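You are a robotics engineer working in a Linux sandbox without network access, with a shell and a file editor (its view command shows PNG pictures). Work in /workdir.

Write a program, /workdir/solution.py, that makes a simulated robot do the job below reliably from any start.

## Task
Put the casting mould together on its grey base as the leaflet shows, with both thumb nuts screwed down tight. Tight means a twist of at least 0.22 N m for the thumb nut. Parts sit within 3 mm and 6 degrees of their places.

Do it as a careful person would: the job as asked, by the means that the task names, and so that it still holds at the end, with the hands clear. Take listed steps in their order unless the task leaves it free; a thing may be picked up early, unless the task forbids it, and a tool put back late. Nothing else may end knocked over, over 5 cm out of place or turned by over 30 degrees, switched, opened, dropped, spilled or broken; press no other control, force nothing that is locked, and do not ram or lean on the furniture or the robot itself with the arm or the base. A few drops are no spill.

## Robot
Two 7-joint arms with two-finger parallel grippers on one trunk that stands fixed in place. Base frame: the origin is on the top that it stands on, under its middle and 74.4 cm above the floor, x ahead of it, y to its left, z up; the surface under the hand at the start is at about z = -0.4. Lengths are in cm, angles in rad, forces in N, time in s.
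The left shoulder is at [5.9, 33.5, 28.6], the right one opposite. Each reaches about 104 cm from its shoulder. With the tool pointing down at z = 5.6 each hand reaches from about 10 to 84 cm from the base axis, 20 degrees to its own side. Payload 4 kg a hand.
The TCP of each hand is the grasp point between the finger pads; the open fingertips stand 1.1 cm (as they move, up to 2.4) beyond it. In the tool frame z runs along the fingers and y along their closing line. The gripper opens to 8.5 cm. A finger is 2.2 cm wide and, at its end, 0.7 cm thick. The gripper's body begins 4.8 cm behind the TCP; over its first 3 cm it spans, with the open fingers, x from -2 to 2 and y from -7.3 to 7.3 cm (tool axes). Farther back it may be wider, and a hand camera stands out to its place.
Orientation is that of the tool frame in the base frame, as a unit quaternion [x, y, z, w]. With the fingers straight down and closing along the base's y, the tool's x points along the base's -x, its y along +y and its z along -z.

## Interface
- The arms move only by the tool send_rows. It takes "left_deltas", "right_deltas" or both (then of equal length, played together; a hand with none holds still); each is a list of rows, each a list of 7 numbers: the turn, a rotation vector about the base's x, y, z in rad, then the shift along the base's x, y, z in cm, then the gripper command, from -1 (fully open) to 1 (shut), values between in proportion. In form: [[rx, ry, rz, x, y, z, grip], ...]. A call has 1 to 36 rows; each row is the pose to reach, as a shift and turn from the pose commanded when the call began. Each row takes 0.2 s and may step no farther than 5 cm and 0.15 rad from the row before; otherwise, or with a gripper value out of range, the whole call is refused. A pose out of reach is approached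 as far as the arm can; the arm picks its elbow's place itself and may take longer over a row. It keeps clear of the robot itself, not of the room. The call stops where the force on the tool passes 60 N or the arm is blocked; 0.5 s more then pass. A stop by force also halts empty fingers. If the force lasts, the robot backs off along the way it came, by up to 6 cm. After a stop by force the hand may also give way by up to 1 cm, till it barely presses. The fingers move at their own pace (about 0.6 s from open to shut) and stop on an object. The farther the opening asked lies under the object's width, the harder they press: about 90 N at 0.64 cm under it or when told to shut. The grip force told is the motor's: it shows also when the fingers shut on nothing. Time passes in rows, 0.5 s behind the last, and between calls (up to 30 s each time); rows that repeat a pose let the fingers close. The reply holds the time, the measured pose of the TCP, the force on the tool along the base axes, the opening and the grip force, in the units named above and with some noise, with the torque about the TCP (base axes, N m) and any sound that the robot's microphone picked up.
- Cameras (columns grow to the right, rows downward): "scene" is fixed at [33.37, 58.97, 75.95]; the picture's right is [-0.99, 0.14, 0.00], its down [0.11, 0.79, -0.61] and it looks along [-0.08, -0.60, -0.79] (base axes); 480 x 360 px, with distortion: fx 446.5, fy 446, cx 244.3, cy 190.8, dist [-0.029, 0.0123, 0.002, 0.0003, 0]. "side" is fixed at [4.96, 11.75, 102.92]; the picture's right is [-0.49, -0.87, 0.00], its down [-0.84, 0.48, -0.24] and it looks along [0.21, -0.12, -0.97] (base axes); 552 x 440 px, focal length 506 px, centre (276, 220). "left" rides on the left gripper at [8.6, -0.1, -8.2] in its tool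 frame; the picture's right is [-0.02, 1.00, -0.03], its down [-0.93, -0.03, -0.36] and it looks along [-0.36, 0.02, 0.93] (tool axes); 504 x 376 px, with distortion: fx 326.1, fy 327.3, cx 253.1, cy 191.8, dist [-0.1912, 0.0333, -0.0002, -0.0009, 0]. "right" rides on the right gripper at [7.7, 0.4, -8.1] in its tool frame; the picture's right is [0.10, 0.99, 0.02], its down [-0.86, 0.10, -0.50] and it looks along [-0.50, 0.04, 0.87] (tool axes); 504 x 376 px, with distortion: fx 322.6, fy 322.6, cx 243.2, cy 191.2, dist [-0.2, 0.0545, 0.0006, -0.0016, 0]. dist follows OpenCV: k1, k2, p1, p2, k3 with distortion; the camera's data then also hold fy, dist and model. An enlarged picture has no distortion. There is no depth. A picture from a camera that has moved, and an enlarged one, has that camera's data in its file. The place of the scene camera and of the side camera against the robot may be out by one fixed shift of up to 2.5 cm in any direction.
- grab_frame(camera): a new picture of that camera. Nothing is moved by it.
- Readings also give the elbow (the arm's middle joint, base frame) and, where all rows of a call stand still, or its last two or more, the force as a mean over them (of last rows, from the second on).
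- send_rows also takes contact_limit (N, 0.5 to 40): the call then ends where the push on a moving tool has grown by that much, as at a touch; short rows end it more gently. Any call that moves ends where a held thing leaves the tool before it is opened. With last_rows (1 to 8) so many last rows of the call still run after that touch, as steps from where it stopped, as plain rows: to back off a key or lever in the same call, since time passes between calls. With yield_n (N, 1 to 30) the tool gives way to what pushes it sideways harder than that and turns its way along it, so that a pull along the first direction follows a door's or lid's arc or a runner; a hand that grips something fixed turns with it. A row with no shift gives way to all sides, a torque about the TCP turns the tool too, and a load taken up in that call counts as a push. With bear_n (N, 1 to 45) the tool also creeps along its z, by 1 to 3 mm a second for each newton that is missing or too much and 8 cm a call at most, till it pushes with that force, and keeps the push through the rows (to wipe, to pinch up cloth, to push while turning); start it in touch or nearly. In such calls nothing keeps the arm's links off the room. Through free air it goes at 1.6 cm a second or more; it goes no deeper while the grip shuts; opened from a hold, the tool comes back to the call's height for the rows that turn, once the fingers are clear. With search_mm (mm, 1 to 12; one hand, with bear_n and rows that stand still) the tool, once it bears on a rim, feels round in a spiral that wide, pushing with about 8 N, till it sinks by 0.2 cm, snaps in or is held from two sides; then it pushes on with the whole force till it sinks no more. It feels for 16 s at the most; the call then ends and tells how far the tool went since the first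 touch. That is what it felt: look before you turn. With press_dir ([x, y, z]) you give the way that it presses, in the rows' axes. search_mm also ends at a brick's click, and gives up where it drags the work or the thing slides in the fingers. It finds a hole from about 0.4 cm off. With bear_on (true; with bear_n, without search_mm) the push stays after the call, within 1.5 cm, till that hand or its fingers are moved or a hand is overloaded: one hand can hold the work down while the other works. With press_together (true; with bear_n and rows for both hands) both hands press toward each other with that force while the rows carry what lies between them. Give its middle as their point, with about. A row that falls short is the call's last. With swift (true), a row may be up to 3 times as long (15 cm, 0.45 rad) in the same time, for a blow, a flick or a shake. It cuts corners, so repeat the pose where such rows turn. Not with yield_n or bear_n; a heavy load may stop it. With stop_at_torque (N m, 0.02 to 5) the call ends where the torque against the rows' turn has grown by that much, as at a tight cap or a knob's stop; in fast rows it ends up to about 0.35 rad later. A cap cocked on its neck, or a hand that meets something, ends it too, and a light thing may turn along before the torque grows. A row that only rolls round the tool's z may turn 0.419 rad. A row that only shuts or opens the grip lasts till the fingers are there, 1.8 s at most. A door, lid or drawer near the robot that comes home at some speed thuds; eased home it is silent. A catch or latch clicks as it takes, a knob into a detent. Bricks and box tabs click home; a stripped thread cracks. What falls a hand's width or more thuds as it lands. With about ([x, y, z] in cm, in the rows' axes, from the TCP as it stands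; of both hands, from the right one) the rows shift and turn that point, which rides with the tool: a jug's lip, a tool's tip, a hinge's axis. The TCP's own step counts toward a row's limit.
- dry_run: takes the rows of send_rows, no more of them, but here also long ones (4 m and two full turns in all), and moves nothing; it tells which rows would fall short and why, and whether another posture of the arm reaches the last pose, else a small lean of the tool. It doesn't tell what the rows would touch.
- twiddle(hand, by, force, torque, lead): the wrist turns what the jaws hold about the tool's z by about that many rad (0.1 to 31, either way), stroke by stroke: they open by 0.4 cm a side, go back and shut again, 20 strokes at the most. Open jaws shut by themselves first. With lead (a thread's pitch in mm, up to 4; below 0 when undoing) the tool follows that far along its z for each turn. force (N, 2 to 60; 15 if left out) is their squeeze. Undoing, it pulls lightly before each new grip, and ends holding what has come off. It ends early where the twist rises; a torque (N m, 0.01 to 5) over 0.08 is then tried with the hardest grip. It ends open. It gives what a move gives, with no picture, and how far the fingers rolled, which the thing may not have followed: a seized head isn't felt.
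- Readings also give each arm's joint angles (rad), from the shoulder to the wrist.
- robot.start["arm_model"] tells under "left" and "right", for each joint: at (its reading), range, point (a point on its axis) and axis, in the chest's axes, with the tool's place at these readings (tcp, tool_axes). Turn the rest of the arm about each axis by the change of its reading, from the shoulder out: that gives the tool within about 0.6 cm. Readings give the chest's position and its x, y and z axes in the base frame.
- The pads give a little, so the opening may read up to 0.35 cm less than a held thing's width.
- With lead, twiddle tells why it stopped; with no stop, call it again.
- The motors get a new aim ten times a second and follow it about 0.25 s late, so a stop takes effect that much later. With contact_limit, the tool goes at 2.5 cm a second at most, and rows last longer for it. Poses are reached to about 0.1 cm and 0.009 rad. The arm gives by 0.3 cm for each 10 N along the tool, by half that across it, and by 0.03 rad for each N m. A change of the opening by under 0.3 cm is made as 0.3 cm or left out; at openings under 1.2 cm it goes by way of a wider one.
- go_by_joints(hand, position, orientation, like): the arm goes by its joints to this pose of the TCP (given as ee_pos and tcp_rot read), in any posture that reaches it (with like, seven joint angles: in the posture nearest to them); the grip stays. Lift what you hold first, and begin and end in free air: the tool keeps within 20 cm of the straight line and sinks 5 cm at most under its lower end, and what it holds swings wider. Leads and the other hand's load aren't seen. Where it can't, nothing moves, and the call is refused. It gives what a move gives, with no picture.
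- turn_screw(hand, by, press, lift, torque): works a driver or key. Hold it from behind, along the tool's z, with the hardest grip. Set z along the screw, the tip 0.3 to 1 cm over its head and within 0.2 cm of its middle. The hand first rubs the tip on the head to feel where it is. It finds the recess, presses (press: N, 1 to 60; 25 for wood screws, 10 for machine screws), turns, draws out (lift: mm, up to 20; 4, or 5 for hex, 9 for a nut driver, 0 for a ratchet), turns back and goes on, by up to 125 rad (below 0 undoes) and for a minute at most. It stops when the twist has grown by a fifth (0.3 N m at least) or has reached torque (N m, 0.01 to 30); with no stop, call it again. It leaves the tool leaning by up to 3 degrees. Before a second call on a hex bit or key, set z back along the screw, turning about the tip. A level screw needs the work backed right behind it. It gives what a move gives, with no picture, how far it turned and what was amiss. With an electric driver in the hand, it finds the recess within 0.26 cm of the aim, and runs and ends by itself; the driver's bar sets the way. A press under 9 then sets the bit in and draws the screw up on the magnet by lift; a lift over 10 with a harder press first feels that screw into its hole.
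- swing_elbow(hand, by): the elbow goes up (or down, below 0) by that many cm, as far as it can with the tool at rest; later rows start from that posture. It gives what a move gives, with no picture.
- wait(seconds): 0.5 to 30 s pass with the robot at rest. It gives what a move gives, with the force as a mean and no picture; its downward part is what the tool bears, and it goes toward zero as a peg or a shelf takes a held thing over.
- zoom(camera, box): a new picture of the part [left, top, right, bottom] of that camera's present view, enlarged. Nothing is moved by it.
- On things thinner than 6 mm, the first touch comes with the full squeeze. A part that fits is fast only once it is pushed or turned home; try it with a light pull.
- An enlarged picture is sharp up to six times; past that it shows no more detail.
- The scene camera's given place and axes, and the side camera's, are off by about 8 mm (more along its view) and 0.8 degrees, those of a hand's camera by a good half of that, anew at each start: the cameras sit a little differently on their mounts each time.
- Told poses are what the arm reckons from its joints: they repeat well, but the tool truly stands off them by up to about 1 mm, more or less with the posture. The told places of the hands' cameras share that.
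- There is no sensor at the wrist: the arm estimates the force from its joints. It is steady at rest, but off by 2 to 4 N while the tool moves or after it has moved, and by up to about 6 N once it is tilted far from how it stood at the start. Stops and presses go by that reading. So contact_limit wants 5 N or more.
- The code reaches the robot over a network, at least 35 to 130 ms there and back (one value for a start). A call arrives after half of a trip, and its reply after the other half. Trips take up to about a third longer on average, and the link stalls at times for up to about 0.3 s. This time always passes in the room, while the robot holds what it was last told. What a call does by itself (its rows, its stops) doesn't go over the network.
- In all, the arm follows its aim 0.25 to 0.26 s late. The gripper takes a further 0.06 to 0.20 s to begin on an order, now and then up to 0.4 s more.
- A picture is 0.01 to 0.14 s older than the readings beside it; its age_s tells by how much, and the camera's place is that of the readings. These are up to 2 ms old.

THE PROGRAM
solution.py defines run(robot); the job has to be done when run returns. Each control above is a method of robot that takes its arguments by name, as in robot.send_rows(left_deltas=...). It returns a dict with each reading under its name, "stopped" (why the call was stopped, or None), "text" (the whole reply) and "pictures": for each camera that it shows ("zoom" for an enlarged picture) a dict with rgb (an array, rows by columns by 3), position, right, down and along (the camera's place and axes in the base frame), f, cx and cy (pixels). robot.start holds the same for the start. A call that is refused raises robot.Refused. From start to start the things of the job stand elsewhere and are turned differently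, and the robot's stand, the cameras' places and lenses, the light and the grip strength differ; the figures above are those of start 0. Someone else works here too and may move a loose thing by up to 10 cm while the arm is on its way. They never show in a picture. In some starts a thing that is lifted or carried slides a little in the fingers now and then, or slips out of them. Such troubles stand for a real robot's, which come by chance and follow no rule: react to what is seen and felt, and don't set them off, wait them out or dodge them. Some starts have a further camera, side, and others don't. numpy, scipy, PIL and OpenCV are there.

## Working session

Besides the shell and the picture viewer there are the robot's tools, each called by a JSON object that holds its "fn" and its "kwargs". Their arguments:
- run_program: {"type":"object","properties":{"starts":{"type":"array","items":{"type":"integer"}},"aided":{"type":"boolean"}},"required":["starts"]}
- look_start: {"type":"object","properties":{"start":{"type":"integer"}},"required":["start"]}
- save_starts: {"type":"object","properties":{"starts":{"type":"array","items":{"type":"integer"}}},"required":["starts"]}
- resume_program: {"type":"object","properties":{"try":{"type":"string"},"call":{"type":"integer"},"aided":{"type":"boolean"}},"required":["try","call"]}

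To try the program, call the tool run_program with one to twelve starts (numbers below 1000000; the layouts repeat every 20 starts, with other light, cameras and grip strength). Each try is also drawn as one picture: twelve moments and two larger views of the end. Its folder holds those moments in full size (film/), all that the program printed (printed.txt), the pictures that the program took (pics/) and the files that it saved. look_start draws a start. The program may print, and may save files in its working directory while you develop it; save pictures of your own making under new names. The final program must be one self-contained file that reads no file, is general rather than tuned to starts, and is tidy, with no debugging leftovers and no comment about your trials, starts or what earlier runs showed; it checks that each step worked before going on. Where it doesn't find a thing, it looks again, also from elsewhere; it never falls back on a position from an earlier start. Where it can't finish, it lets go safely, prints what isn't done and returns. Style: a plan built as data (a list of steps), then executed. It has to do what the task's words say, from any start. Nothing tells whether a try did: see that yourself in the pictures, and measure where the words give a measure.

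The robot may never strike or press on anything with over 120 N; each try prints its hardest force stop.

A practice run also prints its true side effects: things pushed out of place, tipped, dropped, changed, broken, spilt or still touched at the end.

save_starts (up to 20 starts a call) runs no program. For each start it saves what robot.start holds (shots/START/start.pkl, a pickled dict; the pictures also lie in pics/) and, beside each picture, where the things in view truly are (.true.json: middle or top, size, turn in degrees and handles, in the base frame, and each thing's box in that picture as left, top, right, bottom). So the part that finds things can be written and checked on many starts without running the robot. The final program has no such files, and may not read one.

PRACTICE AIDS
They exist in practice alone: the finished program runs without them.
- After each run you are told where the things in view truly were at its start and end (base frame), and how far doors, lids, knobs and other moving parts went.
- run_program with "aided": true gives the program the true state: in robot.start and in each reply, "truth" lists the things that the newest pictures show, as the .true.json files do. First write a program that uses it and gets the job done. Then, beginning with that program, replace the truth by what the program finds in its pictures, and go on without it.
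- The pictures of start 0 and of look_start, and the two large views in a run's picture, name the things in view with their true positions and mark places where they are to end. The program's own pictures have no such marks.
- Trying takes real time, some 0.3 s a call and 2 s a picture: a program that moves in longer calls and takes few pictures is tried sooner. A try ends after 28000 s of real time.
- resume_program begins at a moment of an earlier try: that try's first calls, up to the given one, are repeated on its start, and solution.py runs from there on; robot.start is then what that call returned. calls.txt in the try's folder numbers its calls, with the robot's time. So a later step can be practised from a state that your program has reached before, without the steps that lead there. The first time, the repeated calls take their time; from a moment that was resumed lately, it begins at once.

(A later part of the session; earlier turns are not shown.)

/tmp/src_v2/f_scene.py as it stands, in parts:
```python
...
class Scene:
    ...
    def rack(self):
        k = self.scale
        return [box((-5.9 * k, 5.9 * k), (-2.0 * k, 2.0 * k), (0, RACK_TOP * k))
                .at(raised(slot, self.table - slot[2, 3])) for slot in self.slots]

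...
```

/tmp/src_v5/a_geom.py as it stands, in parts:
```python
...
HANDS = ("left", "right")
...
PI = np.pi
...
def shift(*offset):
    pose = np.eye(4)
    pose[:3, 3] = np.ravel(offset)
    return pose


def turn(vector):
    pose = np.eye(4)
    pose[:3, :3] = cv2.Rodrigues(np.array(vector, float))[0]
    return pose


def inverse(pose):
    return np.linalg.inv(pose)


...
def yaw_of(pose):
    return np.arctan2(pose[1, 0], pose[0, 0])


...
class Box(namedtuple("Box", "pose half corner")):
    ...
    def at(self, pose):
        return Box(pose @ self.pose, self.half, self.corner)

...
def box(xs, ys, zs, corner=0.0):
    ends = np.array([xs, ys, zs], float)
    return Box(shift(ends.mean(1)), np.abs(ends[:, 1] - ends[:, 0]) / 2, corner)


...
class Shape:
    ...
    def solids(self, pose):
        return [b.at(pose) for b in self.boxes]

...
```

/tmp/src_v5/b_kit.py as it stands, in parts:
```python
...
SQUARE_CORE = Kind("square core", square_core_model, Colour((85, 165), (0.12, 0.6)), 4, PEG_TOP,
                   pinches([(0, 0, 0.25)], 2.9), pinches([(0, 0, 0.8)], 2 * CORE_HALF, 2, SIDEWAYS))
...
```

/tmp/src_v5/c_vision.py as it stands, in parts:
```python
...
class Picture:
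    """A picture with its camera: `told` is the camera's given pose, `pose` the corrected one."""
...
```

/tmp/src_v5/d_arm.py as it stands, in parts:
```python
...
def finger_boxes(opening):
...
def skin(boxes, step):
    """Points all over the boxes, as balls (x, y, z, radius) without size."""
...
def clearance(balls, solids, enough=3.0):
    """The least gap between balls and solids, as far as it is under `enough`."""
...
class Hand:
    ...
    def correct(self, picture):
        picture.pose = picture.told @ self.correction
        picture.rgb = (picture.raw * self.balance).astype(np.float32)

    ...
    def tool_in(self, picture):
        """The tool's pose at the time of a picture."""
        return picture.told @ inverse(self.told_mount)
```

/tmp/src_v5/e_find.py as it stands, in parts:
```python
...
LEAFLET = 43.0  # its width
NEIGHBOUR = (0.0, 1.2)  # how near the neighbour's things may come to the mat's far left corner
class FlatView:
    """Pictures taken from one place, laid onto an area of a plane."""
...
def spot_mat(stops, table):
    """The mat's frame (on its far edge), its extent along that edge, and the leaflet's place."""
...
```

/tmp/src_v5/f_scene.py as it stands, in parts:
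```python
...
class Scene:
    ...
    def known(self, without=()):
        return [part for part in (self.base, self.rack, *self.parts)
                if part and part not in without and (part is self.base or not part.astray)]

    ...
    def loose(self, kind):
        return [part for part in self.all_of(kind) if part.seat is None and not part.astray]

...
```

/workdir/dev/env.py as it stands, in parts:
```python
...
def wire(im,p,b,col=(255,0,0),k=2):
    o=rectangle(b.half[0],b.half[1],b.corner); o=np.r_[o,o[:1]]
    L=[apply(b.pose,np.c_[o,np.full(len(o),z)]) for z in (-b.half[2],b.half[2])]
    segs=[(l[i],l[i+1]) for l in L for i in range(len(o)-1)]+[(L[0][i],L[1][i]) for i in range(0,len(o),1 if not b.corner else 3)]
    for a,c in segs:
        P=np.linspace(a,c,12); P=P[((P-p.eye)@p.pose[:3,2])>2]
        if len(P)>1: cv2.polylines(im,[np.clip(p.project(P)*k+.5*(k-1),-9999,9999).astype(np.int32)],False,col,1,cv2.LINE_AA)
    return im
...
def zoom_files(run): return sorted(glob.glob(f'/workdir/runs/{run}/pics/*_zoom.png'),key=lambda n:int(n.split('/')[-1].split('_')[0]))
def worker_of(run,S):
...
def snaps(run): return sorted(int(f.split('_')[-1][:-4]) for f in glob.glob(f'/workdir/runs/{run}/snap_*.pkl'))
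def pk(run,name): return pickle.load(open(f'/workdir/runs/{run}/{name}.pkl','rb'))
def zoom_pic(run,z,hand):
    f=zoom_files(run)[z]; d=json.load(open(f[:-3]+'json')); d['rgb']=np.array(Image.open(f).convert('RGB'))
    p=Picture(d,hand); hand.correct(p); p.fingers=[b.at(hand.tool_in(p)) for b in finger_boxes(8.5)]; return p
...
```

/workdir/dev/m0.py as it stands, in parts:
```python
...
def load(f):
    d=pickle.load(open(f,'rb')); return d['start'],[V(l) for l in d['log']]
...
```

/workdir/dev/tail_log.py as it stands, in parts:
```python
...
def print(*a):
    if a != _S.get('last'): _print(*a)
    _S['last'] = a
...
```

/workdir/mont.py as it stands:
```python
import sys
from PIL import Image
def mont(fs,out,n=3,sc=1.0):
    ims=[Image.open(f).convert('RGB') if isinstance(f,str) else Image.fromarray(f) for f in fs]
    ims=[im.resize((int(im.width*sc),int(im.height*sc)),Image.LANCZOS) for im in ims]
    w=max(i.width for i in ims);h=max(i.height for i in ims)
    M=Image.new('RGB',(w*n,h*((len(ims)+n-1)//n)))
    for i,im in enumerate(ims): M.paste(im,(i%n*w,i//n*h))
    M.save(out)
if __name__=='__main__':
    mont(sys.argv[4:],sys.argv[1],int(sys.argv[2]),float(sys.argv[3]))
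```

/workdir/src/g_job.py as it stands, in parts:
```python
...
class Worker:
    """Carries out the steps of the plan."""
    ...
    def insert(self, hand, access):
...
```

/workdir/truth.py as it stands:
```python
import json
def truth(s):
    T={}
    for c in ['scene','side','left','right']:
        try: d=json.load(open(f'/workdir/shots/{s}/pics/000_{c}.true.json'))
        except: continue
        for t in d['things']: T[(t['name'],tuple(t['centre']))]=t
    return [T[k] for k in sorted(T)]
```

```bash
cd /workdir && grep -n "def spot_mat" -B22 -A75 src/e_find.py; for r in runs/037* runs/024* runs/018* runs/021*; do echo -n "${r##*_start}: "; grep FURNISH $r/log.txt | tail -n +2 | tail -3 | cut -d' ' -f4- | tr '\n' '|'; echo; done | grep '|'; python3 - <<'EOF'
import pickle,glob,numpy as np
for f in sorted(glob.glob('/workdir/dev/layouts/*.pkl'),key=lambda f:int(f.split('/')[-1][:-4])):
    m=pickle.load(open(f,'rb'))['mat']; print(f.split('/')[-1],'yaw %.2f far %.1f'%(np.arctan2(m[0][1,0],m[0][0,0]),np.linalg.norm(m[0][:2,3])),np.round(m[1],1),'w %.1f'%(m[1][1]-m[1][0]),np.round(m[2],1))
EOF
```

```text
196-
197-
198-def spot_base(stops, height):
199-    """The base's rough pose and scale, from groups of pictures with a place each."""
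200-    found = []
201-    for pictures in stops:
202-        view = FlatView(pictures, shift(height * Z), 0.25, area_around(pictures[0].eye, 36))
203-        for scale in np.arange(1.0, 1.5, 0.05):
204-            shape = Shape(*base_model(), scale)
205-            found += [(*match, scale, shape, pictures)
206-                      for match in view.matches(shape, spun(shift(height * Z), 2, 0.08), height)[:1]]
207-    fits = [(fit(shape, pose, pictures, (0.6, 0.6, 1.2, 0, 0, 0.06)), scale)
208-            for _, pose, scale, shape, pictures in sorted(found, key=lambda match: -match[0])[:3]]
209-    return max(fits, key=lambda pair: pair[0].support, default=(Fit(None), 1))
210-
211-
212-def grey_of(base, scale, picture):
213-    """The colour that the base's grey top has in a picture."""
214-    points = apply(base, np.c_[circle(6.1 * scale), np.zeros(48)])
215-    return np.median(lookup(picture.rgb, picture.project(points[picture.shows(points)])[None])[0], 0)
216-
217-
218:def spot_mat(stops, table):
219-    """The mat's frame (on its far edge), its extent along that edge, and the leaflet's place."""
220-    views = [FlatView(pictures, shift(table * Z), 0.5, WORKSPACE) for pictures in stops]
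221-    points = views[0].points
222-    clear = [view.seen & ~np.any([f.hides(points.reshape(-1, 3), pictures[0].eye, 0.3)
223-                                  for f in pictures[0].fingers], 0).reshape(view.seen.shape)
224-             for view, pictures in zip(views, stops)]
225-    votes = sum(MAT.mask(view.rgb) & seen for view, seen in zip(views, clear))
226-    mask = cv2.morphologyEx((votes > 0.4 * sum(clear)).astype(np.uint8), cv2.MORPH_OPEN, np.ones((3, 3)))
227-    _, labels = cv2.connectedComponents(mask)
228-    mat = points[labels == 1 + np.bincount(labels.ravel(), minlength=2)[1:].argmax()]
229-    if len(mat) < 4000:
230-        raise Setback("the mat was not found")
231-    hull = cv2.convexHull(mat[:, :2].astype(np.float32))[:, 0]
232-    frames = [turn(yaw * Z) for yaw in np.arange(-0.5, 0.5, 0.005)]
233-    frame = min(frames, key=lambda f: np.ptp(hull @ f[:2, :2], axis=0).prod())
234-    (_, right), (far, left) = np.percentile(apply(inverse(frame), mat)[:, :2], (0.2, 99.8), axis=0)
235-    frame = frame @ shift(far, 0, table)
236-
237-    x, y, _ = np.concatenate([apply(inverse(frame), points[seen]) for seen in clear]).T
238-    red, _, blue = np.concatenate([view.rgb[seen] for view, seen in zip(views, clear)]).T
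239-    paleness, beyond = blue / (red + 1), (x > 0.7) & (x < 13) & (y > right) & (y < left)
240-    paper = np.sign(paleness - np.mean(np.percentile(paleness[beyond], (25, 85)))) * beyond
241-    middle, foot = max(itertools.product(np.arange(right, left), np.arange(1, 9, 0.5)),
242-                       key=lambda place: paper[(abs(y - place[0]) < LEAFLET / 2) & (x > place[1])].sum())
243-    return frame, (right, left), (foot, middle)
244-
245-
246-def spot_neighbour(picture, corner):
247-    """Where the neighbour's stand begins, from the mat's corner: bare table shows up to there."""
248-    view = FlatView([picture], raised(corner, 2), 0.2, [(-7, NEIGHBOUR[1]), (NEIGHBOUR[0], 12)])
249-    taken = cv2.morphologyEx(np.uint8(~WOOD.mask(view.rgb)), cv2.MORPH_OPEN, np.ones((5, 5)))
250-    taken[-35:, :15] = 1
251-    _, labels = cv2.connectedComponents(taken)
252-    x, y, _ = apply(inverse(corner), view.points[labels == labels[-1, 0]]).T
253-    return x.max(), y.min()
19: -21.99,45.67 3.00,9.01|-21.70,46.17 3.00,9.30|-21.70,46.17 3.00,9.30 -0.20,1.20|
25: -39.91,47.50 2.50,18.09|-39.06,47.70 3.00,17.94|-39.06,47.70 3.00,17.94 -3.80,2.60|
30: -44.39,42.69 3.50,16.61|-43.32,42.97 3.50,16.68|-43.32,42.97 3.50,16.68 -4.20,3.40|
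31: -43.00,43.50 6.00,19.00|-43.50,44.00 5.50,18.50|-43.50,44.00 5.50,18.50 -3.60,2.00|
32: -43.50,44.00 1.00,7.50|-43.50,44.00 1.00,6.50|-43.50,44.00 1.00,6.50 -3.40,2.00|
34: -47.50,40.13 1.00,11.50|-47.27,38.54 1.00,11.73|-47.27,38.54 1.00,11.73 -1.60,4.80|
35: -40.40,45.67 1.00,27.60|-41.09,46.06 1.00,26.91|-41.09,46.06 1.00,26.91 -0.20,3.80|
0.pkl yaw -0.01 far 47.1 [-49.4  38. ] w 87.4 [ 3.  -4.4]
1.pkl yaw 0.21 far 46.6 [-41.4  45.7] w 87.1 [ 1.5 22.6]
2.pkl yaw -0.02 far 44.3 [-46.5  40.9] w 87.5 [4.5 7.5]
3.pkl yaw 0.20 far 47.5 [-40.6  46.4] w 87.0 [ 3.  18.4]
4.pkl yaw 0.14 far 45.4 [-51.   36.2] w 87.2 [3.5 4. ]
5.pkl yaw -0.04 far 39.7 [-39.3  47.9] w 87.2 [ 3.  16.7]
6.pkl yaw 0.13 far 46.5 [-40.7  45.8] w 86.6 [ 3.  14.3]
7.pkl yaw 0.06 far 48.6 [-50.   36.9] w 86.9 [4. 4.]
8.pkl yaw -0.01 far 47.6 [-48.5  38.7] w 87.2 [1.  2.5]
9.pkl yaw 0.05 far 42.1 [-46.3  40.9] w 87.2 [4.5 1.7]
10.pkl yaw 0.09 far 44.6 [-43.1  43. ] w 86.1 [ 3.  16.9]
11.pkl yaw 0.00 far 44.5 [-43.5  43.5] w 87.0 [ 5.5 19.5]
12.pkl yaw 0.00 far 42.5 [-43.5  44. ] w 87.5 [1.  8.5]
13.pkl yaw 0.21 far 44.6 [-46.2  41. ] w 87.2 [ 1.5 14.8]
14.pkl yaw 0.12 far 44.2 [-47.3  39.9] w 87.3 [1.  8.7]
16.pkl yaw 0.05 far 45.9 [-39.2  47.9] w 87.1 [ 5.  17.8]
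17.pkl yaw -0.12 far 45.2 [-41.7  45.6] w 87.3 [ 3.  29.3]
18.pkl yaw 0.09 far 44.9 [-50.8  36.2] w 87.0 [ 4.  -8.8]
```

View /workdir/runs/037_start19/film.png

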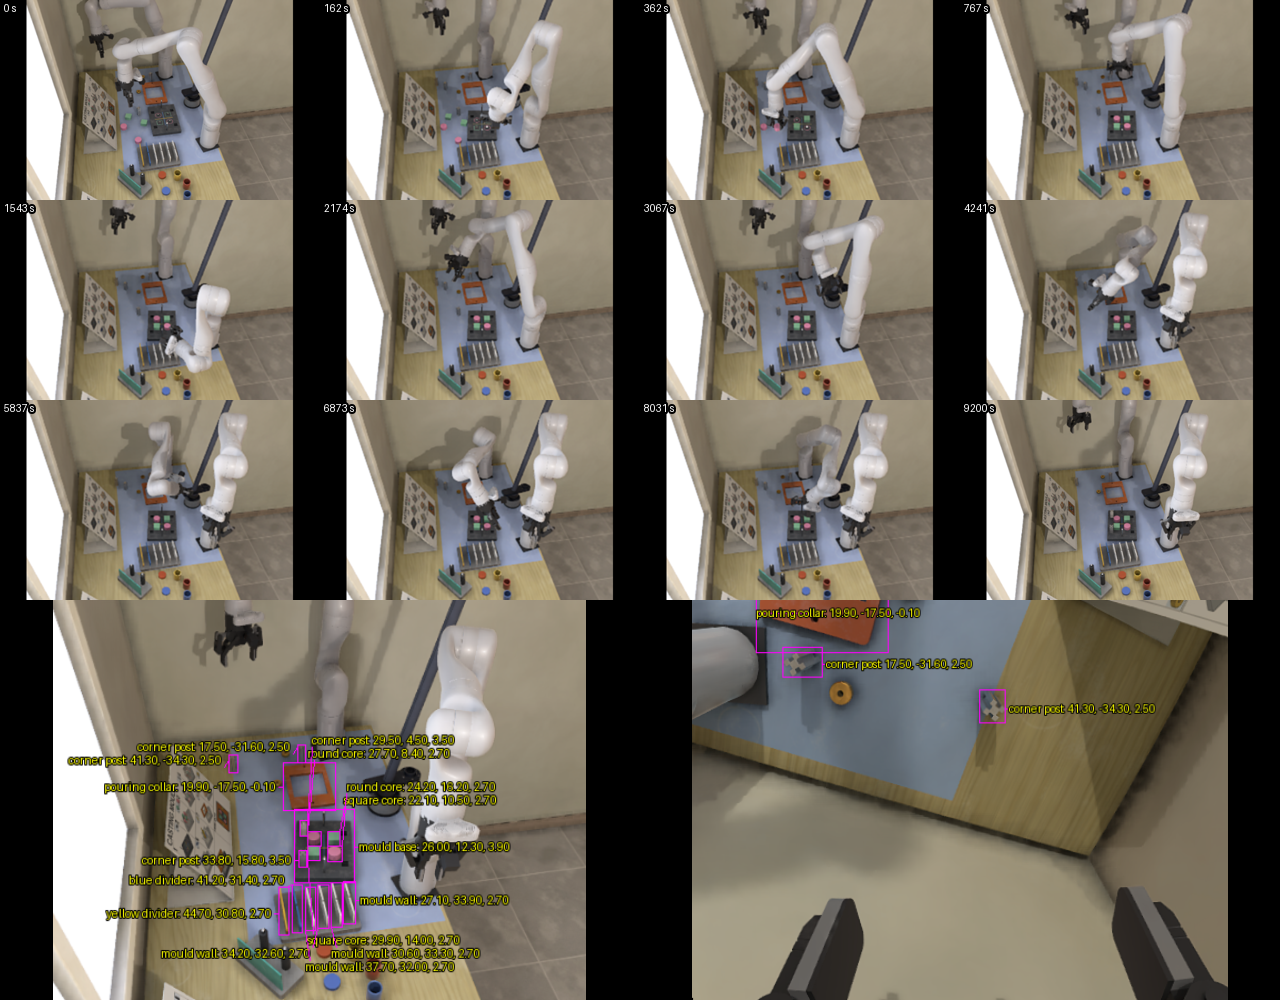

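```bash
cd /workdir && grep -n "MAT\b\|WOOD" src/*.py | head; sed -n 97,118p src/b_kit.py; python3 - <<'EOF'
import sys; sys.path.insert(0,'dev')
from env import *
fs=zoom_files('037_start19')[:20]
mont([fs[4*i+j] for r in (0,2) for i in range(5) for j in (r,r+1)],'v/m.png',10,0.3)
for i in (0,1,2,3,8,9,12,13,16,17):
    a=np.array(Image.open(fs[i]).convert('RGB')).astype(np.float32); m=(a[...,2]>a[...,0]*1.03)&(a[...,2]>80)
    h=cv2.cvtColor(a/255,cv2.COLOR_RGB2HSV)[m]
    if len(h): print(i,np.percentile(h[:,0],(10,50,90)),np.percentile(h[:,1],(10,50,90)))
EOF
```

```text
src/b_kit.py:140:MAT, WOOD = Colour((165, 260), (0.08, 1)), Colour((5, 65), (0.24, 1))
src/e_find.py:225:    votes = sum(MAT.mask(view.rgb) & seen for view, seen in zip(views, clear))
src/e_find.py:249:    taken = cv2.morphologyEx(np.uint8(~WOOD.mask(view.rgb)), cv2.MORPH_OPEN, np.ones((5, 5)))
@dataclass(frozen=True)
class Colour:
    """Ranges of hue (degrees), saturation and brightness, with the base's grey at 90."""
    hue: tuple = (0, 360)
    saturation: tuple = (0, 1)
    brightness: float = 0

    def mask(self, rgb):
        hue, saturation, value = cv2.split(cv2.cvtColor(rgb, cv2.COLOR_RGB2HSV))
        return (((hue - self.hue[0]) % 360 <= self.hue[1] - self.hue[0]) & (value > self.brightness)
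                & (saturation >= self.saturation[0]) & (saturation <= self.saturation[1]))


Pinch = namedtuple("Pinch", "pose width")


def pinches(points, width, count=1, attitude=np.eye(4)):
    """Places to grip a part, with the fingers pointing down it and closing in `count` directions."""
    return [Pinch(attitude @ shift(point) @ turn(2 * PI * i / count * Z) @ turn(PI * Y), width)
            for point in points for i in range(count)]


0 [260.    273.333 277.5  ] [0.057 0.073 0.09 ]
1 [260.    273.333 278.182] [0.059 0.077 0.095]
2 [257.143 270.    278.182] [0.066 0.084 0.106]
3 [265.714 273.333 278.571] [0.068 0.083 0.102]
8 [264.    272.    277.895] [0.075 0.088 0.101]
9 [262.5   272.727 278.182] [0.071 0.088 0.107]
12 [227.647 232.5   237.6  ] [0.109 0.139 0.163]
13 [229.412 232.8   240.   ] [0.093 0.134 0.153]
16 [230.    235.714 245.   ] [0.081 0.107 0.127]
17 [230.526 234.286 240.   ] [0.105 0.13  0.144]
```

View /workdir/v/m.png

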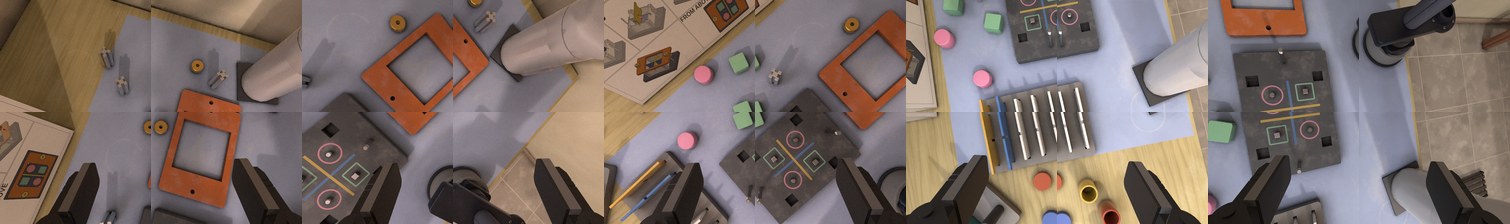

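```bash
cd /workdir && cat > dev/t34.py <<'EOF'
import sys; sys.path.insert(0,'dev')
from env import *
run='037_start34'; print(snaps(run)[:6]); S=pk(run,'snap_79'); w=worker_of(run,S); sc=w.scene
core=sc.loose(SQUARE_CORE)[0]; print(yaw_of(sc.mat),sc.mat[:3,3],sc.edges,sc.leaflet,(inverse(sc.mat)@core.pose)[:3,3], NEIGHBOUR, LEAFLET)
for i,b in enumerate(sc.room): print(i,round(clearance(skin(core.solids(),.5),[b],30),1),end='; ')
print([ (p.kind and p.kind.name,round(clearance(skin(core.solids(),.5),p.solids(),30),1)) for p in sc.known([core]) if clearance(skin(core.solids(),.5),p.solids(),30)<6])
fs=zoom_files(run); print([f.split('/')[-1][:-9] for f in fs[28:60]])
ims=[]
for z in [int(a) for a in sys.argv[1:]]:
    d=json.load(open(fs[z][:-3]+'json')); p=zoom_pic(run,z,w.hands[0]); im=cv2.resize(p.rgb.clip(0,255).astype(np.uint8),None,fx=2,fy=2)
    for b in sc.room[2:]+sc.rack.solids()[:1]: wire(im,p,b)
    wire(im,p,box((-40,0),sc.edges,(0,0.01)).at(sc.mat),(0,255,0)); ims.append(im)
if ims: mont(ims,'v/m.png',2,0.62)
EOF
python3 dev/t34.py 32 48 49 50
```

```text
[54, 63, 79, 93, 104, 114]Traceback (most recent call last):
  File "/workdir/dev/t34.py", line 4, in <module>
    core=sc.loose(SQUARE_CORE)[0]; print(yaw_of(sc.mat),sc.mat[:3,3],sc.edges,sc.leaflet,(inverse(sc.mat)@core.pose)[:3,3], NEIGHBOUR, LEAFLET)
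         ~~~~~~~~~~~~~~~~~~~~~^^^
IndexError: list index out of range
```

View /workdir/v/m.png

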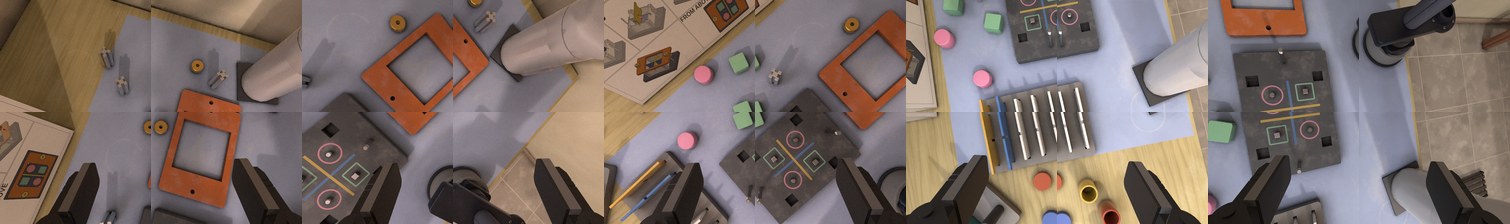

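```bash
cd /workdir && sed -i "s/snap_79/snap_54/; s/core=sc.loose(SQUARE_CORE)\[0\]/core=sc.loose(SQUARE_CORE)[1]/" dev/t34.py && python3 dev/t34.py 32 44 45 46
```

```text
[54, 63, 79, 93, 104, 114]
0.12000000000000055 [43.887  5.292 -0.255] (np.float64(-47.26975527808494), np.float64(38.53503957218848)) (np.float64(1.0), np.float64(11.730244721915057)) [ 1.685 38.388  1.117] (0.0, 1.2) 43.0
0 30; 1 19.0; 2 4.9; 3 4.1; 4 14.5; 5 21.4; 6 10.9; 7 0.9; [(None, np.float64(3.8)), ('yellow divider', np.float64(5.3))]
['055', '057', '060', '063', '065', '068', '071', '082', '083', '085', '086', '092', '093', '100', '103', '105', '108', '109', '111', '114', '115', '117', '120', '122', '124', '127', '128', '130', '133', '134', '136', '139']
```

View /workdir/v/m.png

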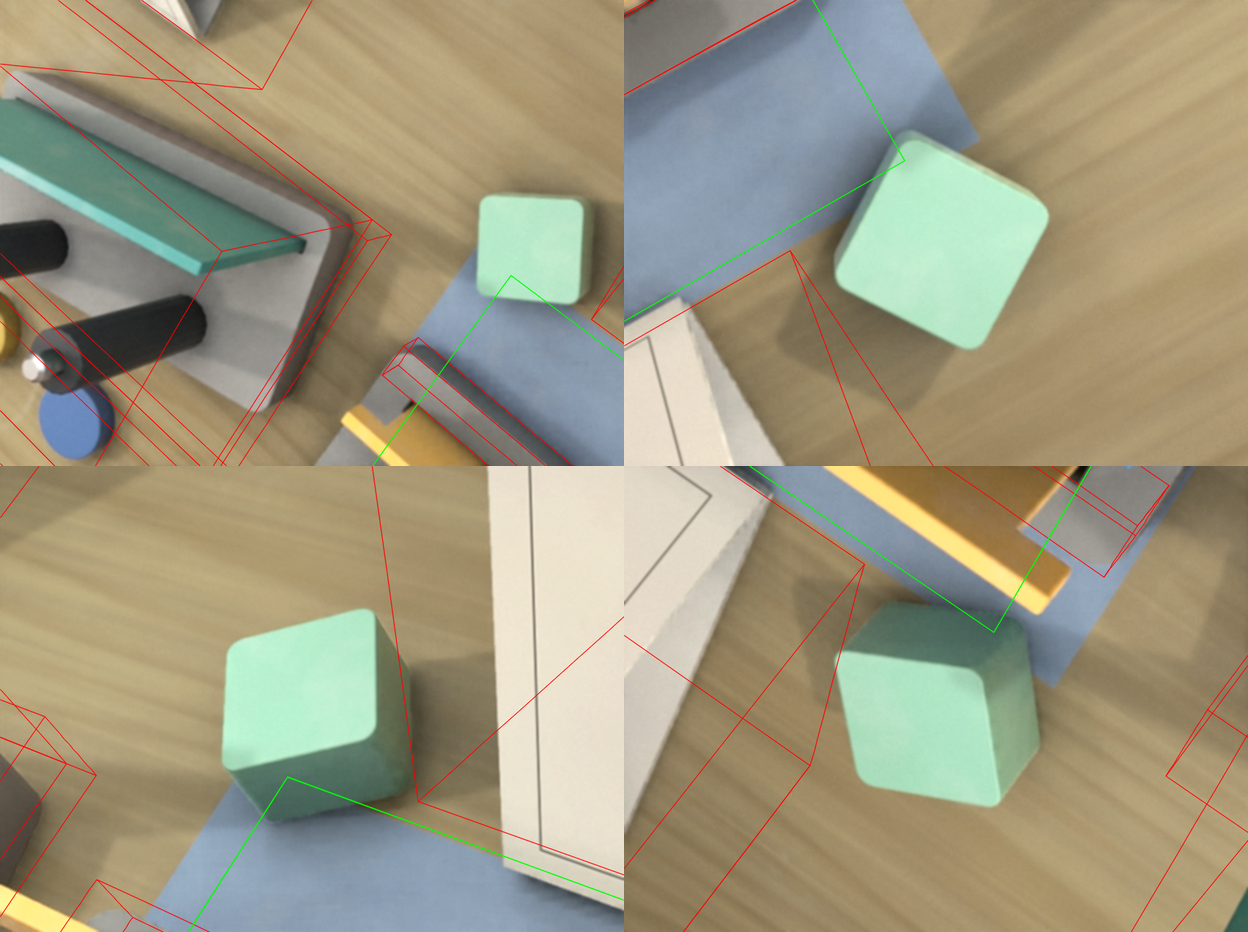

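```bash
cd /workdir && grep -n "class FlatView" -A24 src/e_find.py; grep -n "WORKSPACE\|NEIGHBOUR =\|LEAFLET =" src/*.py | head -4; for r in runs/0[12][0-9]_* runs/037*; do [ -f $r/start.pkl ] && ls $r/snap_* >/dev/null 2>&1 && grep -q "^1 " $r/log.txt && echo -n "${r##*/} "; done; echo; ls runs | grep -v "_start12$" | tr '\n' ' ' | cut -c1-1500
```

```text
34:class FlatView:
35-    """Pictures taken from one place, laid onto an area of a plane."""
36-
37-    def __init__(self, pictures, plane, cell, area):
38-        self.cell = cell
39-        xs, ys = (np.arange(low, high, cell) for low, high in np.transpose(area))
40-        self.points = apply(plane, np.dstack([*np.meshgrid(xs, ys), np.zeros((len(ys), len(xs)))]))
41-        self.rgb = np.zeros(self.points.shape, np.float32)
42-        self.seen = np.zeros(self.points.shape[:2], bool)
43-        for picture in pictures:
44-            pixels = picture.project(self.points)
45-            inside = picture.contains(pixels, 1)
46-            softness = 0.35 * cell * picture.focal[0] / apply(inverse(plane), picture.eye)[2]
47-            self.rgb[inside] = lookup(cv2.GaussianBlur(picture.rgb, (0, 0), softness), pixels)[inside]
48-            self.seen |= inside
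49-        inner = cv2.erode(self.seen.astype(np.uint8), np.ones((3, 3)))
50-        self.field = cv2.GaussianBlur(edge_field(self.rgb, 4.0) * inner[..., None], (0, 0), 0.8)
51-
52-    def matches(self, shape, poses, level, colour=None, least=0.22):
53-        """(score, pose) of the places where the shape's edges at that level show, best first."""
54-        half = int(shape.reach / self.cell) + 2
55-        span = np.arange(-half, half + 1) * self.cell
56-        grid = np.dstack([*np.meshgrid(span, span), np.full((len(span),) * 2, level - 0.05)])
57-        tinted = None if colour is None else colour.mask(self.rgb).astype(np.float32)
58-        best, which = np.zeros(self.seen.shape, np.float32), np.zeros(self.seen.shape, int)
src/e_find.py:29:WORKSPACE = np.array([(-18.0, -58.0), (64.0, 66.0)])
src/e_find.py:30:LEAFLET = 43.0  # its width
src/e_find.py:31:NEIGHBOUR = (0.0, 1.2)  # how near the neighbour's things may come to the mat's far left corner
src/e_find.py:80:    return np.clip([point[:2] - reach, point[:2] + reach], *WORKSPACE)
017_start0 017_start1 017_start2 017_start3 017_start4 017_start6 018_start0 018_start1 018_start2 018_start3 018_start4 018_start6 021_start10 021_start11 021_start5 021_start7 021_start8 021_start9 024_start12 024_start13 024_start14 024_start16 024_start17 024_start18 037_start19 037_start25 037_start30 037_start31 037_start32 037_start34 037_start35 
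002_start0 004_start0 005_start0 005_start4 006_start0 006_start4 007_start0 007_start10 007_start11 007_start15 007_start3 007_start7 008_start0 008_start3 008_start7 009_start0 010_start0 012_start0 012_start1 012_start2 012_start3 012_start4 012_start6 013_start0 014_start0 015_start0 016_start0 017_start0 017_start1 017_start2 017_start3 017_start4 017_start6 018_start0 018_start1 018_start2 018_start3 018_start4 018_start6 019_start0 020_start0 021_start10 021_start11 021_start5 021_start7 021_start8 021_start9 022_start0 023_start0 024_start13 024_start14 024_start16 024_start17 024_start18 033_start17 034_start18 035_start18 036_start17 037_start19 037_start25 037_start27 037_start30 037_start31 037_start32 037_start34 037_start35 
```

```bash
cd /workdir && cat >> dev/env.py <<'EOF'
def survey_of(run,calibrated=True):
    S=pk(run,'snap_%d'%snaps(run)[0])
    class R: start=pickle.load(open(f'/workdir/runs/{run}/start.pkl','rb'))
    w=Worker(R)
    for h,d in zip(w.hands,S['hands']):
        if calibrated: h.correction,h.balance=d['correction'],d['balance']
    fs=zoom_files(run); stops=[]
    for i,name in enumerate(['right']*3+['left']*2):
        hand=w.hands[HANDS.index(name)]; stops.append([])
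        for f in fs[4*i:4*i+4]:
            d=json.load(open(f[:-3]+'json')); d['rgb']=np.array(Image.open(f).convert('RGB'))
            p=Picture(d,hand); hand.correct(p); p.fingers=[b.at(hand.tool_in(p)) for b in finger_boxes(8.5)]; stops[-1].append(p)
    return w,S,stops
SURVEYS='018_start0 018_start1 018_start2 018_start3 018_start4 021_start5 018_start6 021_start7 021_start8 021_start9 021_start10 021_start11 024_start12 024_start13 024_start14 037_start35 024_start16 024_start17 024_start18 037_start19 037_start25 037_start30 037_start31 037_start32 037_start34'.split()
EOF
cat > dev/tl.py <<'EOF'
import sys; sys.path.insert(0,'dev')
from env import *
rows=[];D={}
for run in SURVEYS:
    w,S,stops=survey_of(run)
    mat,edges,(foot,mid)=spot_mat(stops,S['table']); D[run]=(mat,edges,(foot,mid))
    print(run[9:],'%.2f'%yaw_of(mat),np.round(edges,1),'w %.1f'%np.ptp(edges),foot,round(mid,1),end=' | ')
    plane=mat@shift(foot,mid,0)@turn(0.42*Y)@turn(-PI/2*Y)@turn(-PI/2*Z)
    row=[]
    for st in (stops[0],stops[2],stops[3],stops[4]):
        v=FlatView(st,plane,0.25,[(-34,-4),(34,9)]); im=v.rgb[::-1].clip(0,255).astype(np.uint8).copy()
        im[:,[int(12.5*4),int(55.5*4)]]=(255,0,0); im[36,::6]=(255,0,0); row.append(im)
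    r=np.hstack(row); cv2.putText(r,run[9:],(0,12),0,0.45,(0,255,0)); rows.append(r)
pickle.dump(D,open('dev/mats.pkl','wb'))
Image.fromarray(np.vstack(rows)).save('v/m.png')
EOF
python3 dev/tl.py
```

```text
0 -0.01 [-49.4  37.7] w 87.2 3.0 -4.4 | 1 0.21 [-41.4  45.7] w 87.1 1.5 22.6 | 2 -0.02 [-46.6  41. ] w 87.6 4.5 7.4 | 3 0.19 [-40.5  46.6] w 87.1 3.0 18.5 | 4 0.14 [-51.   36.3] w 87.3 3.5 4.0 | 5 -0.04 [-39.3  47.9] w 87.2 3.0 16.7 | 6 0.13 [-40.7  45.7] w 86.4 3.0 13.3 | 7 0.06 [-50.   36.9] w 86.9 4.0 4.0 | 8 -0.01 [-48.5  38.7] w 87.2 1.0 2.5 | 9 0.05 [-46.3  40.9] w 87.2 4.5 1.7 | 10 0.09 [-43.1  43. ] w 86.1 3.0 16.9 | 11 0.00 [-43.5  43.5] w 87.0 5.5 19.5 | 12 0.00 [-43.5  44. ] w 87.5 1.0 8.5 | 13 0.21 [-46.2  41. ] w 87.2 1.5 14.8 | 14 0.12 [-47.3  39.9] w 87.3 1.0 8.7 | 35 -0.03 [-41.1  46.1] w 87.2 1.0 26.9 | 16 0.05 [-39.2  47.9] w 87.1 5.0 17.8 | 17 -0.12 [-41.7  45.6] w 87.3 3.0 29.3 | 18 0.09 [-50.8  36.2] w 87.0 4.0 -8.8 | 19 -0.19 [-41.1  46.1] w 87.2 2.5 10.9 | 25 -0.04 [-39.1  47.7] w 86.8 3.0 17.9 | 30 0.09 [-43.3  43. ] w 86.3 3.5 16.7 | 31 0.00 [-43.5  44. ] w 87.5 5.5 18.5 | 32 0.00 [-43.5  44. ] w 87.5 1.0 6.5 | 34 0.12 [-47.3  38.5] w 85.8 1.0 11.7 | 
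```

View /workdir/v/m.png

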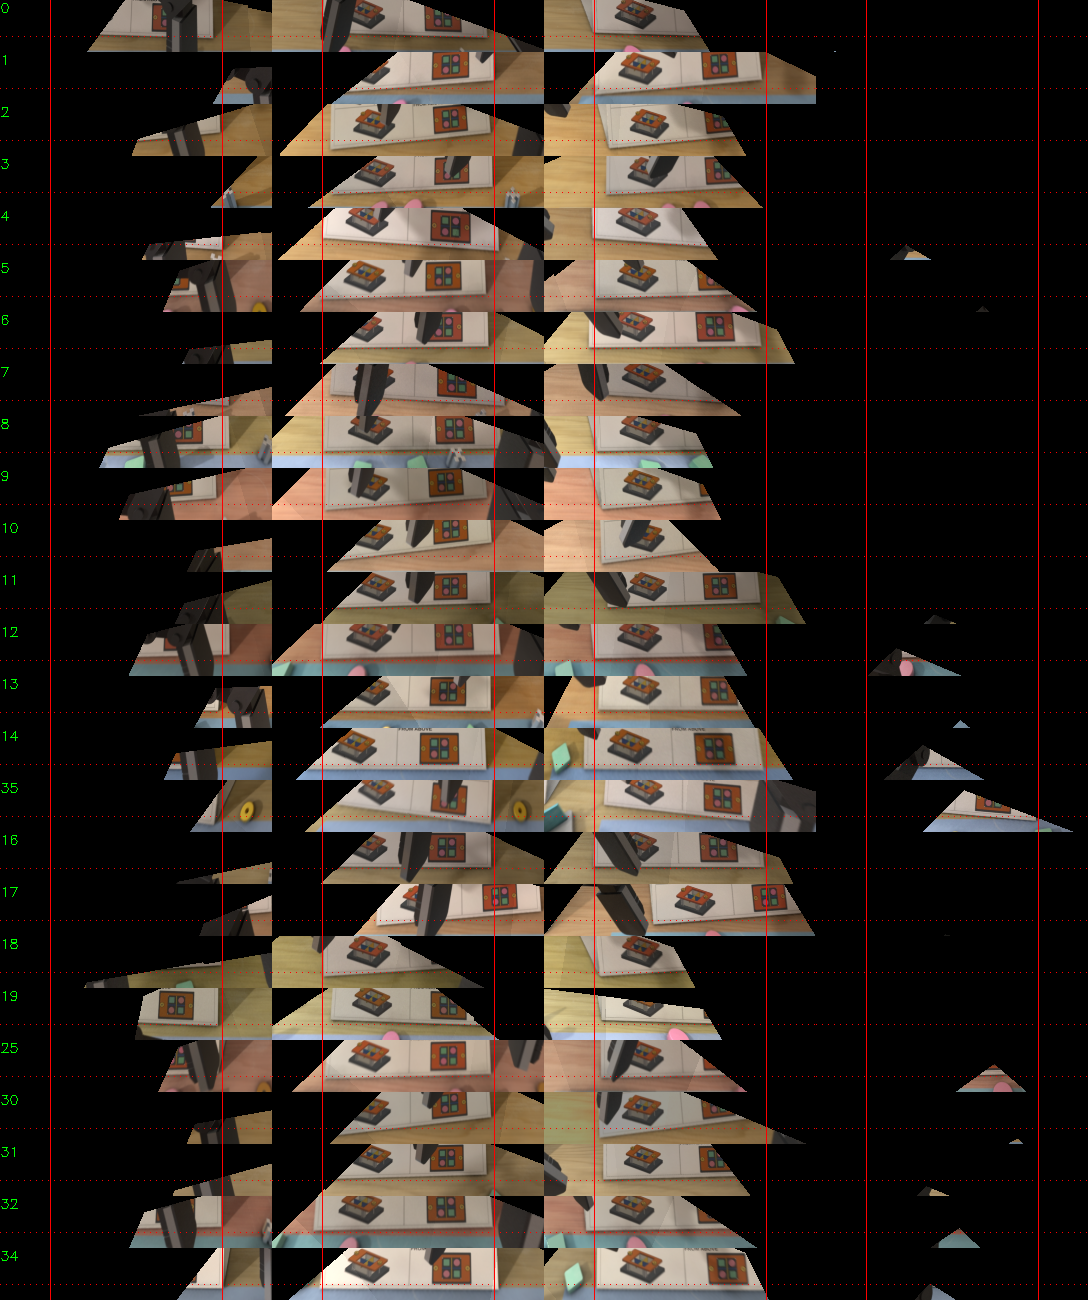

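```bash
cd /workdir && cat > dev/tl2.py <<'EOF'
import sys; sys.path.insert(0,'dev')
from env import *
D=pickle.load(open('dev/mats.pkl','rb')); ims=[]
for run,sts in (('024_start14',(2,3)),('037_start25',(2,)),('018_start6',(3,))):
    w,S,stops=survey_of(run); mat,edges,(foot,mid)=D[run]
    plane=mat@shift(foot,mid,0)@turn(0.42*Y)@turn(-PI/2*Y)@turn(-PI/2*Z)
    R=pk(run,'start')
    for st in [stops[i] for i in sts]+([[Picture(R['pictures'][c])] for c in ('scene','side') if c in R['pictures']] if run[-2:]=='14' else []):
        v=FlatView(st,plane,0.1,[(-27,-3),(27,35)]); im=v.rgb[::-1].clip(0,255).astype(np.uint8).copy()
        im[::50,::5]=(255,0,0); im[::5,20::50]=(255,0,0); ims.append(im)
mont(ims,'v/m.png',3,1)
EOF
python3 dev/tl2.py; sed -n '/^def glance/,/^$/p' src/e_find.py; sed -n '/^class Shape/,/^def /p' src/a_geom.py; sed -n '/^def rim/,/^def box/p' src/a_geom.py | head -40
```

```text
class Shape:
    """Edge samples and solid boxes of a thing, scaled to the size of this kit."""

    def __init__(self, edges, boxes, scale=1.0):
        edges = np.array(edges)
        self.points, self.radii = edges[:, :3] * scale, edges[:, 12:] * scale
        self.tangents, self.first, self.second = edges[:, 3:6], edges[:, 6:9], edges[:, 9:12]
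        self.boxes = [Box(scaled(b.pose, scale), b.half * scale, b.corner * scale) for b in boxes]
        self.half = np.abs(self.points).max(0)
        self.reach = np.linalg.norm(self.points, axis=1).max()

    def edges(self, pose):
        turned = [vectors @ pose[:3, :3].T for vectors in (self.tangents, self.first, self.second)]
        return np.hstack([apply(pose, self.points), *turned, self.radii])

    def solids(self, pose):
        return [b.at(pose) for b in self.boxes]

    def unlike(self, pose):
        """The shape with only those edges that it would not have at another pose."""
        apart = KDTree(apply(pose, self.points)).query(self.points)[0] > 0.2
        return Shape(self.edges(np.eye(4))[apart], self.boxes)

    def contour(self, pose, eye):
        """The points, tangents and weights of the edges that show from the eye."""
        eye = apply(inverse(pose), eye)
        view = unit(eye - self.points)
        first, second = (self.first * view).sum(1) > 0, (self.second * view).sum(1) > 0
        outline = first != second
        keep = outline | (first & ((self.first * self.second).sum(1) < 0.5))
        outline, view, tangents = outline[keep], view[keep], self.tangents[keep]
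        points, outward = self.points[keep], (self.first + self.second)[keep]
        shown = np.linalg.norm(np.cross(tangents, view), axis=1) > 0.2
        for b in self.boxes:
            shown &= ~b.hides(points, eye, -0.015)
        across = unit(np.cross(tangents, view))
        across *= np.sign((across * outward).sum(1))[:, None]
        bulge = np.where(outline[:, None], across, unit(outward))
        points = points + self.radii[keep] * (bulge - outward)
        return (apply(pose, points[shown]), tangents[shown] @ pose[:3, :3].T,
                np.where(outline, 1.0, 0.25)[shown])

def rim(outline, z, step, facing=1, radius=0.0, flat=False):
    """Samples round a level outline; a flat one is seen from every side, like print."""
    rows, owed = [], 0.5
    for start, length, along, outward in sides(outline):
        owed += length / step
        count, owed = int(owed), owed % 1
        for i in range(count):
            point = start + along * length * (i + 1) / (count + 1) + z * Z
            rows.append(np.r_[point, along, facing * Z, -facing * Z if flat else outward, radius])
    return rows


def prism(outline, bottom, top, step, radius):
    """Samples of all edges of an outline drawn out along z."""
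    rows = rim(outline, top, step, 1, radius) + rim(outline, bottom, step, -1, radius)
    faces = sides(outline)
    for (*_, before), (start, _, _, after) in zip(faces[-1:] + faces, faces):
        rounded = radius if np.cross(before, after)[2] > 0.9 else 0.0
        for z in np.linspace(bottom, top, max(int((top - bottom) / step), 4) + 3)[1:-1]:
            rows.append(np.r_[start + z * Z, Z, before, after, rounded])
    return rows


def stood_up(rows):
    """Samples of a plate drawn in the x-y plane, stood upright."""
    rows = np.array(rows)
    vectors = rows[:, :12].reshape(-1, 3) @ turn(PI / 2 * X)[:3, :3].T
    return list(np.c_[vectors.reshape(-1, 12), rows[:, 12]])


def mirrored(right_half):
    right_half = np.array(right_half, float)
    return np.r_[right_half, right_half[::-1] * (-1, 1)]


class Shape:
    """Edge samples and solid boxes of a thing, scaled to the size of this kit."""

    def __init__(self, edges, boxes, scale=1.0):
        edges = np.array(edges)
```

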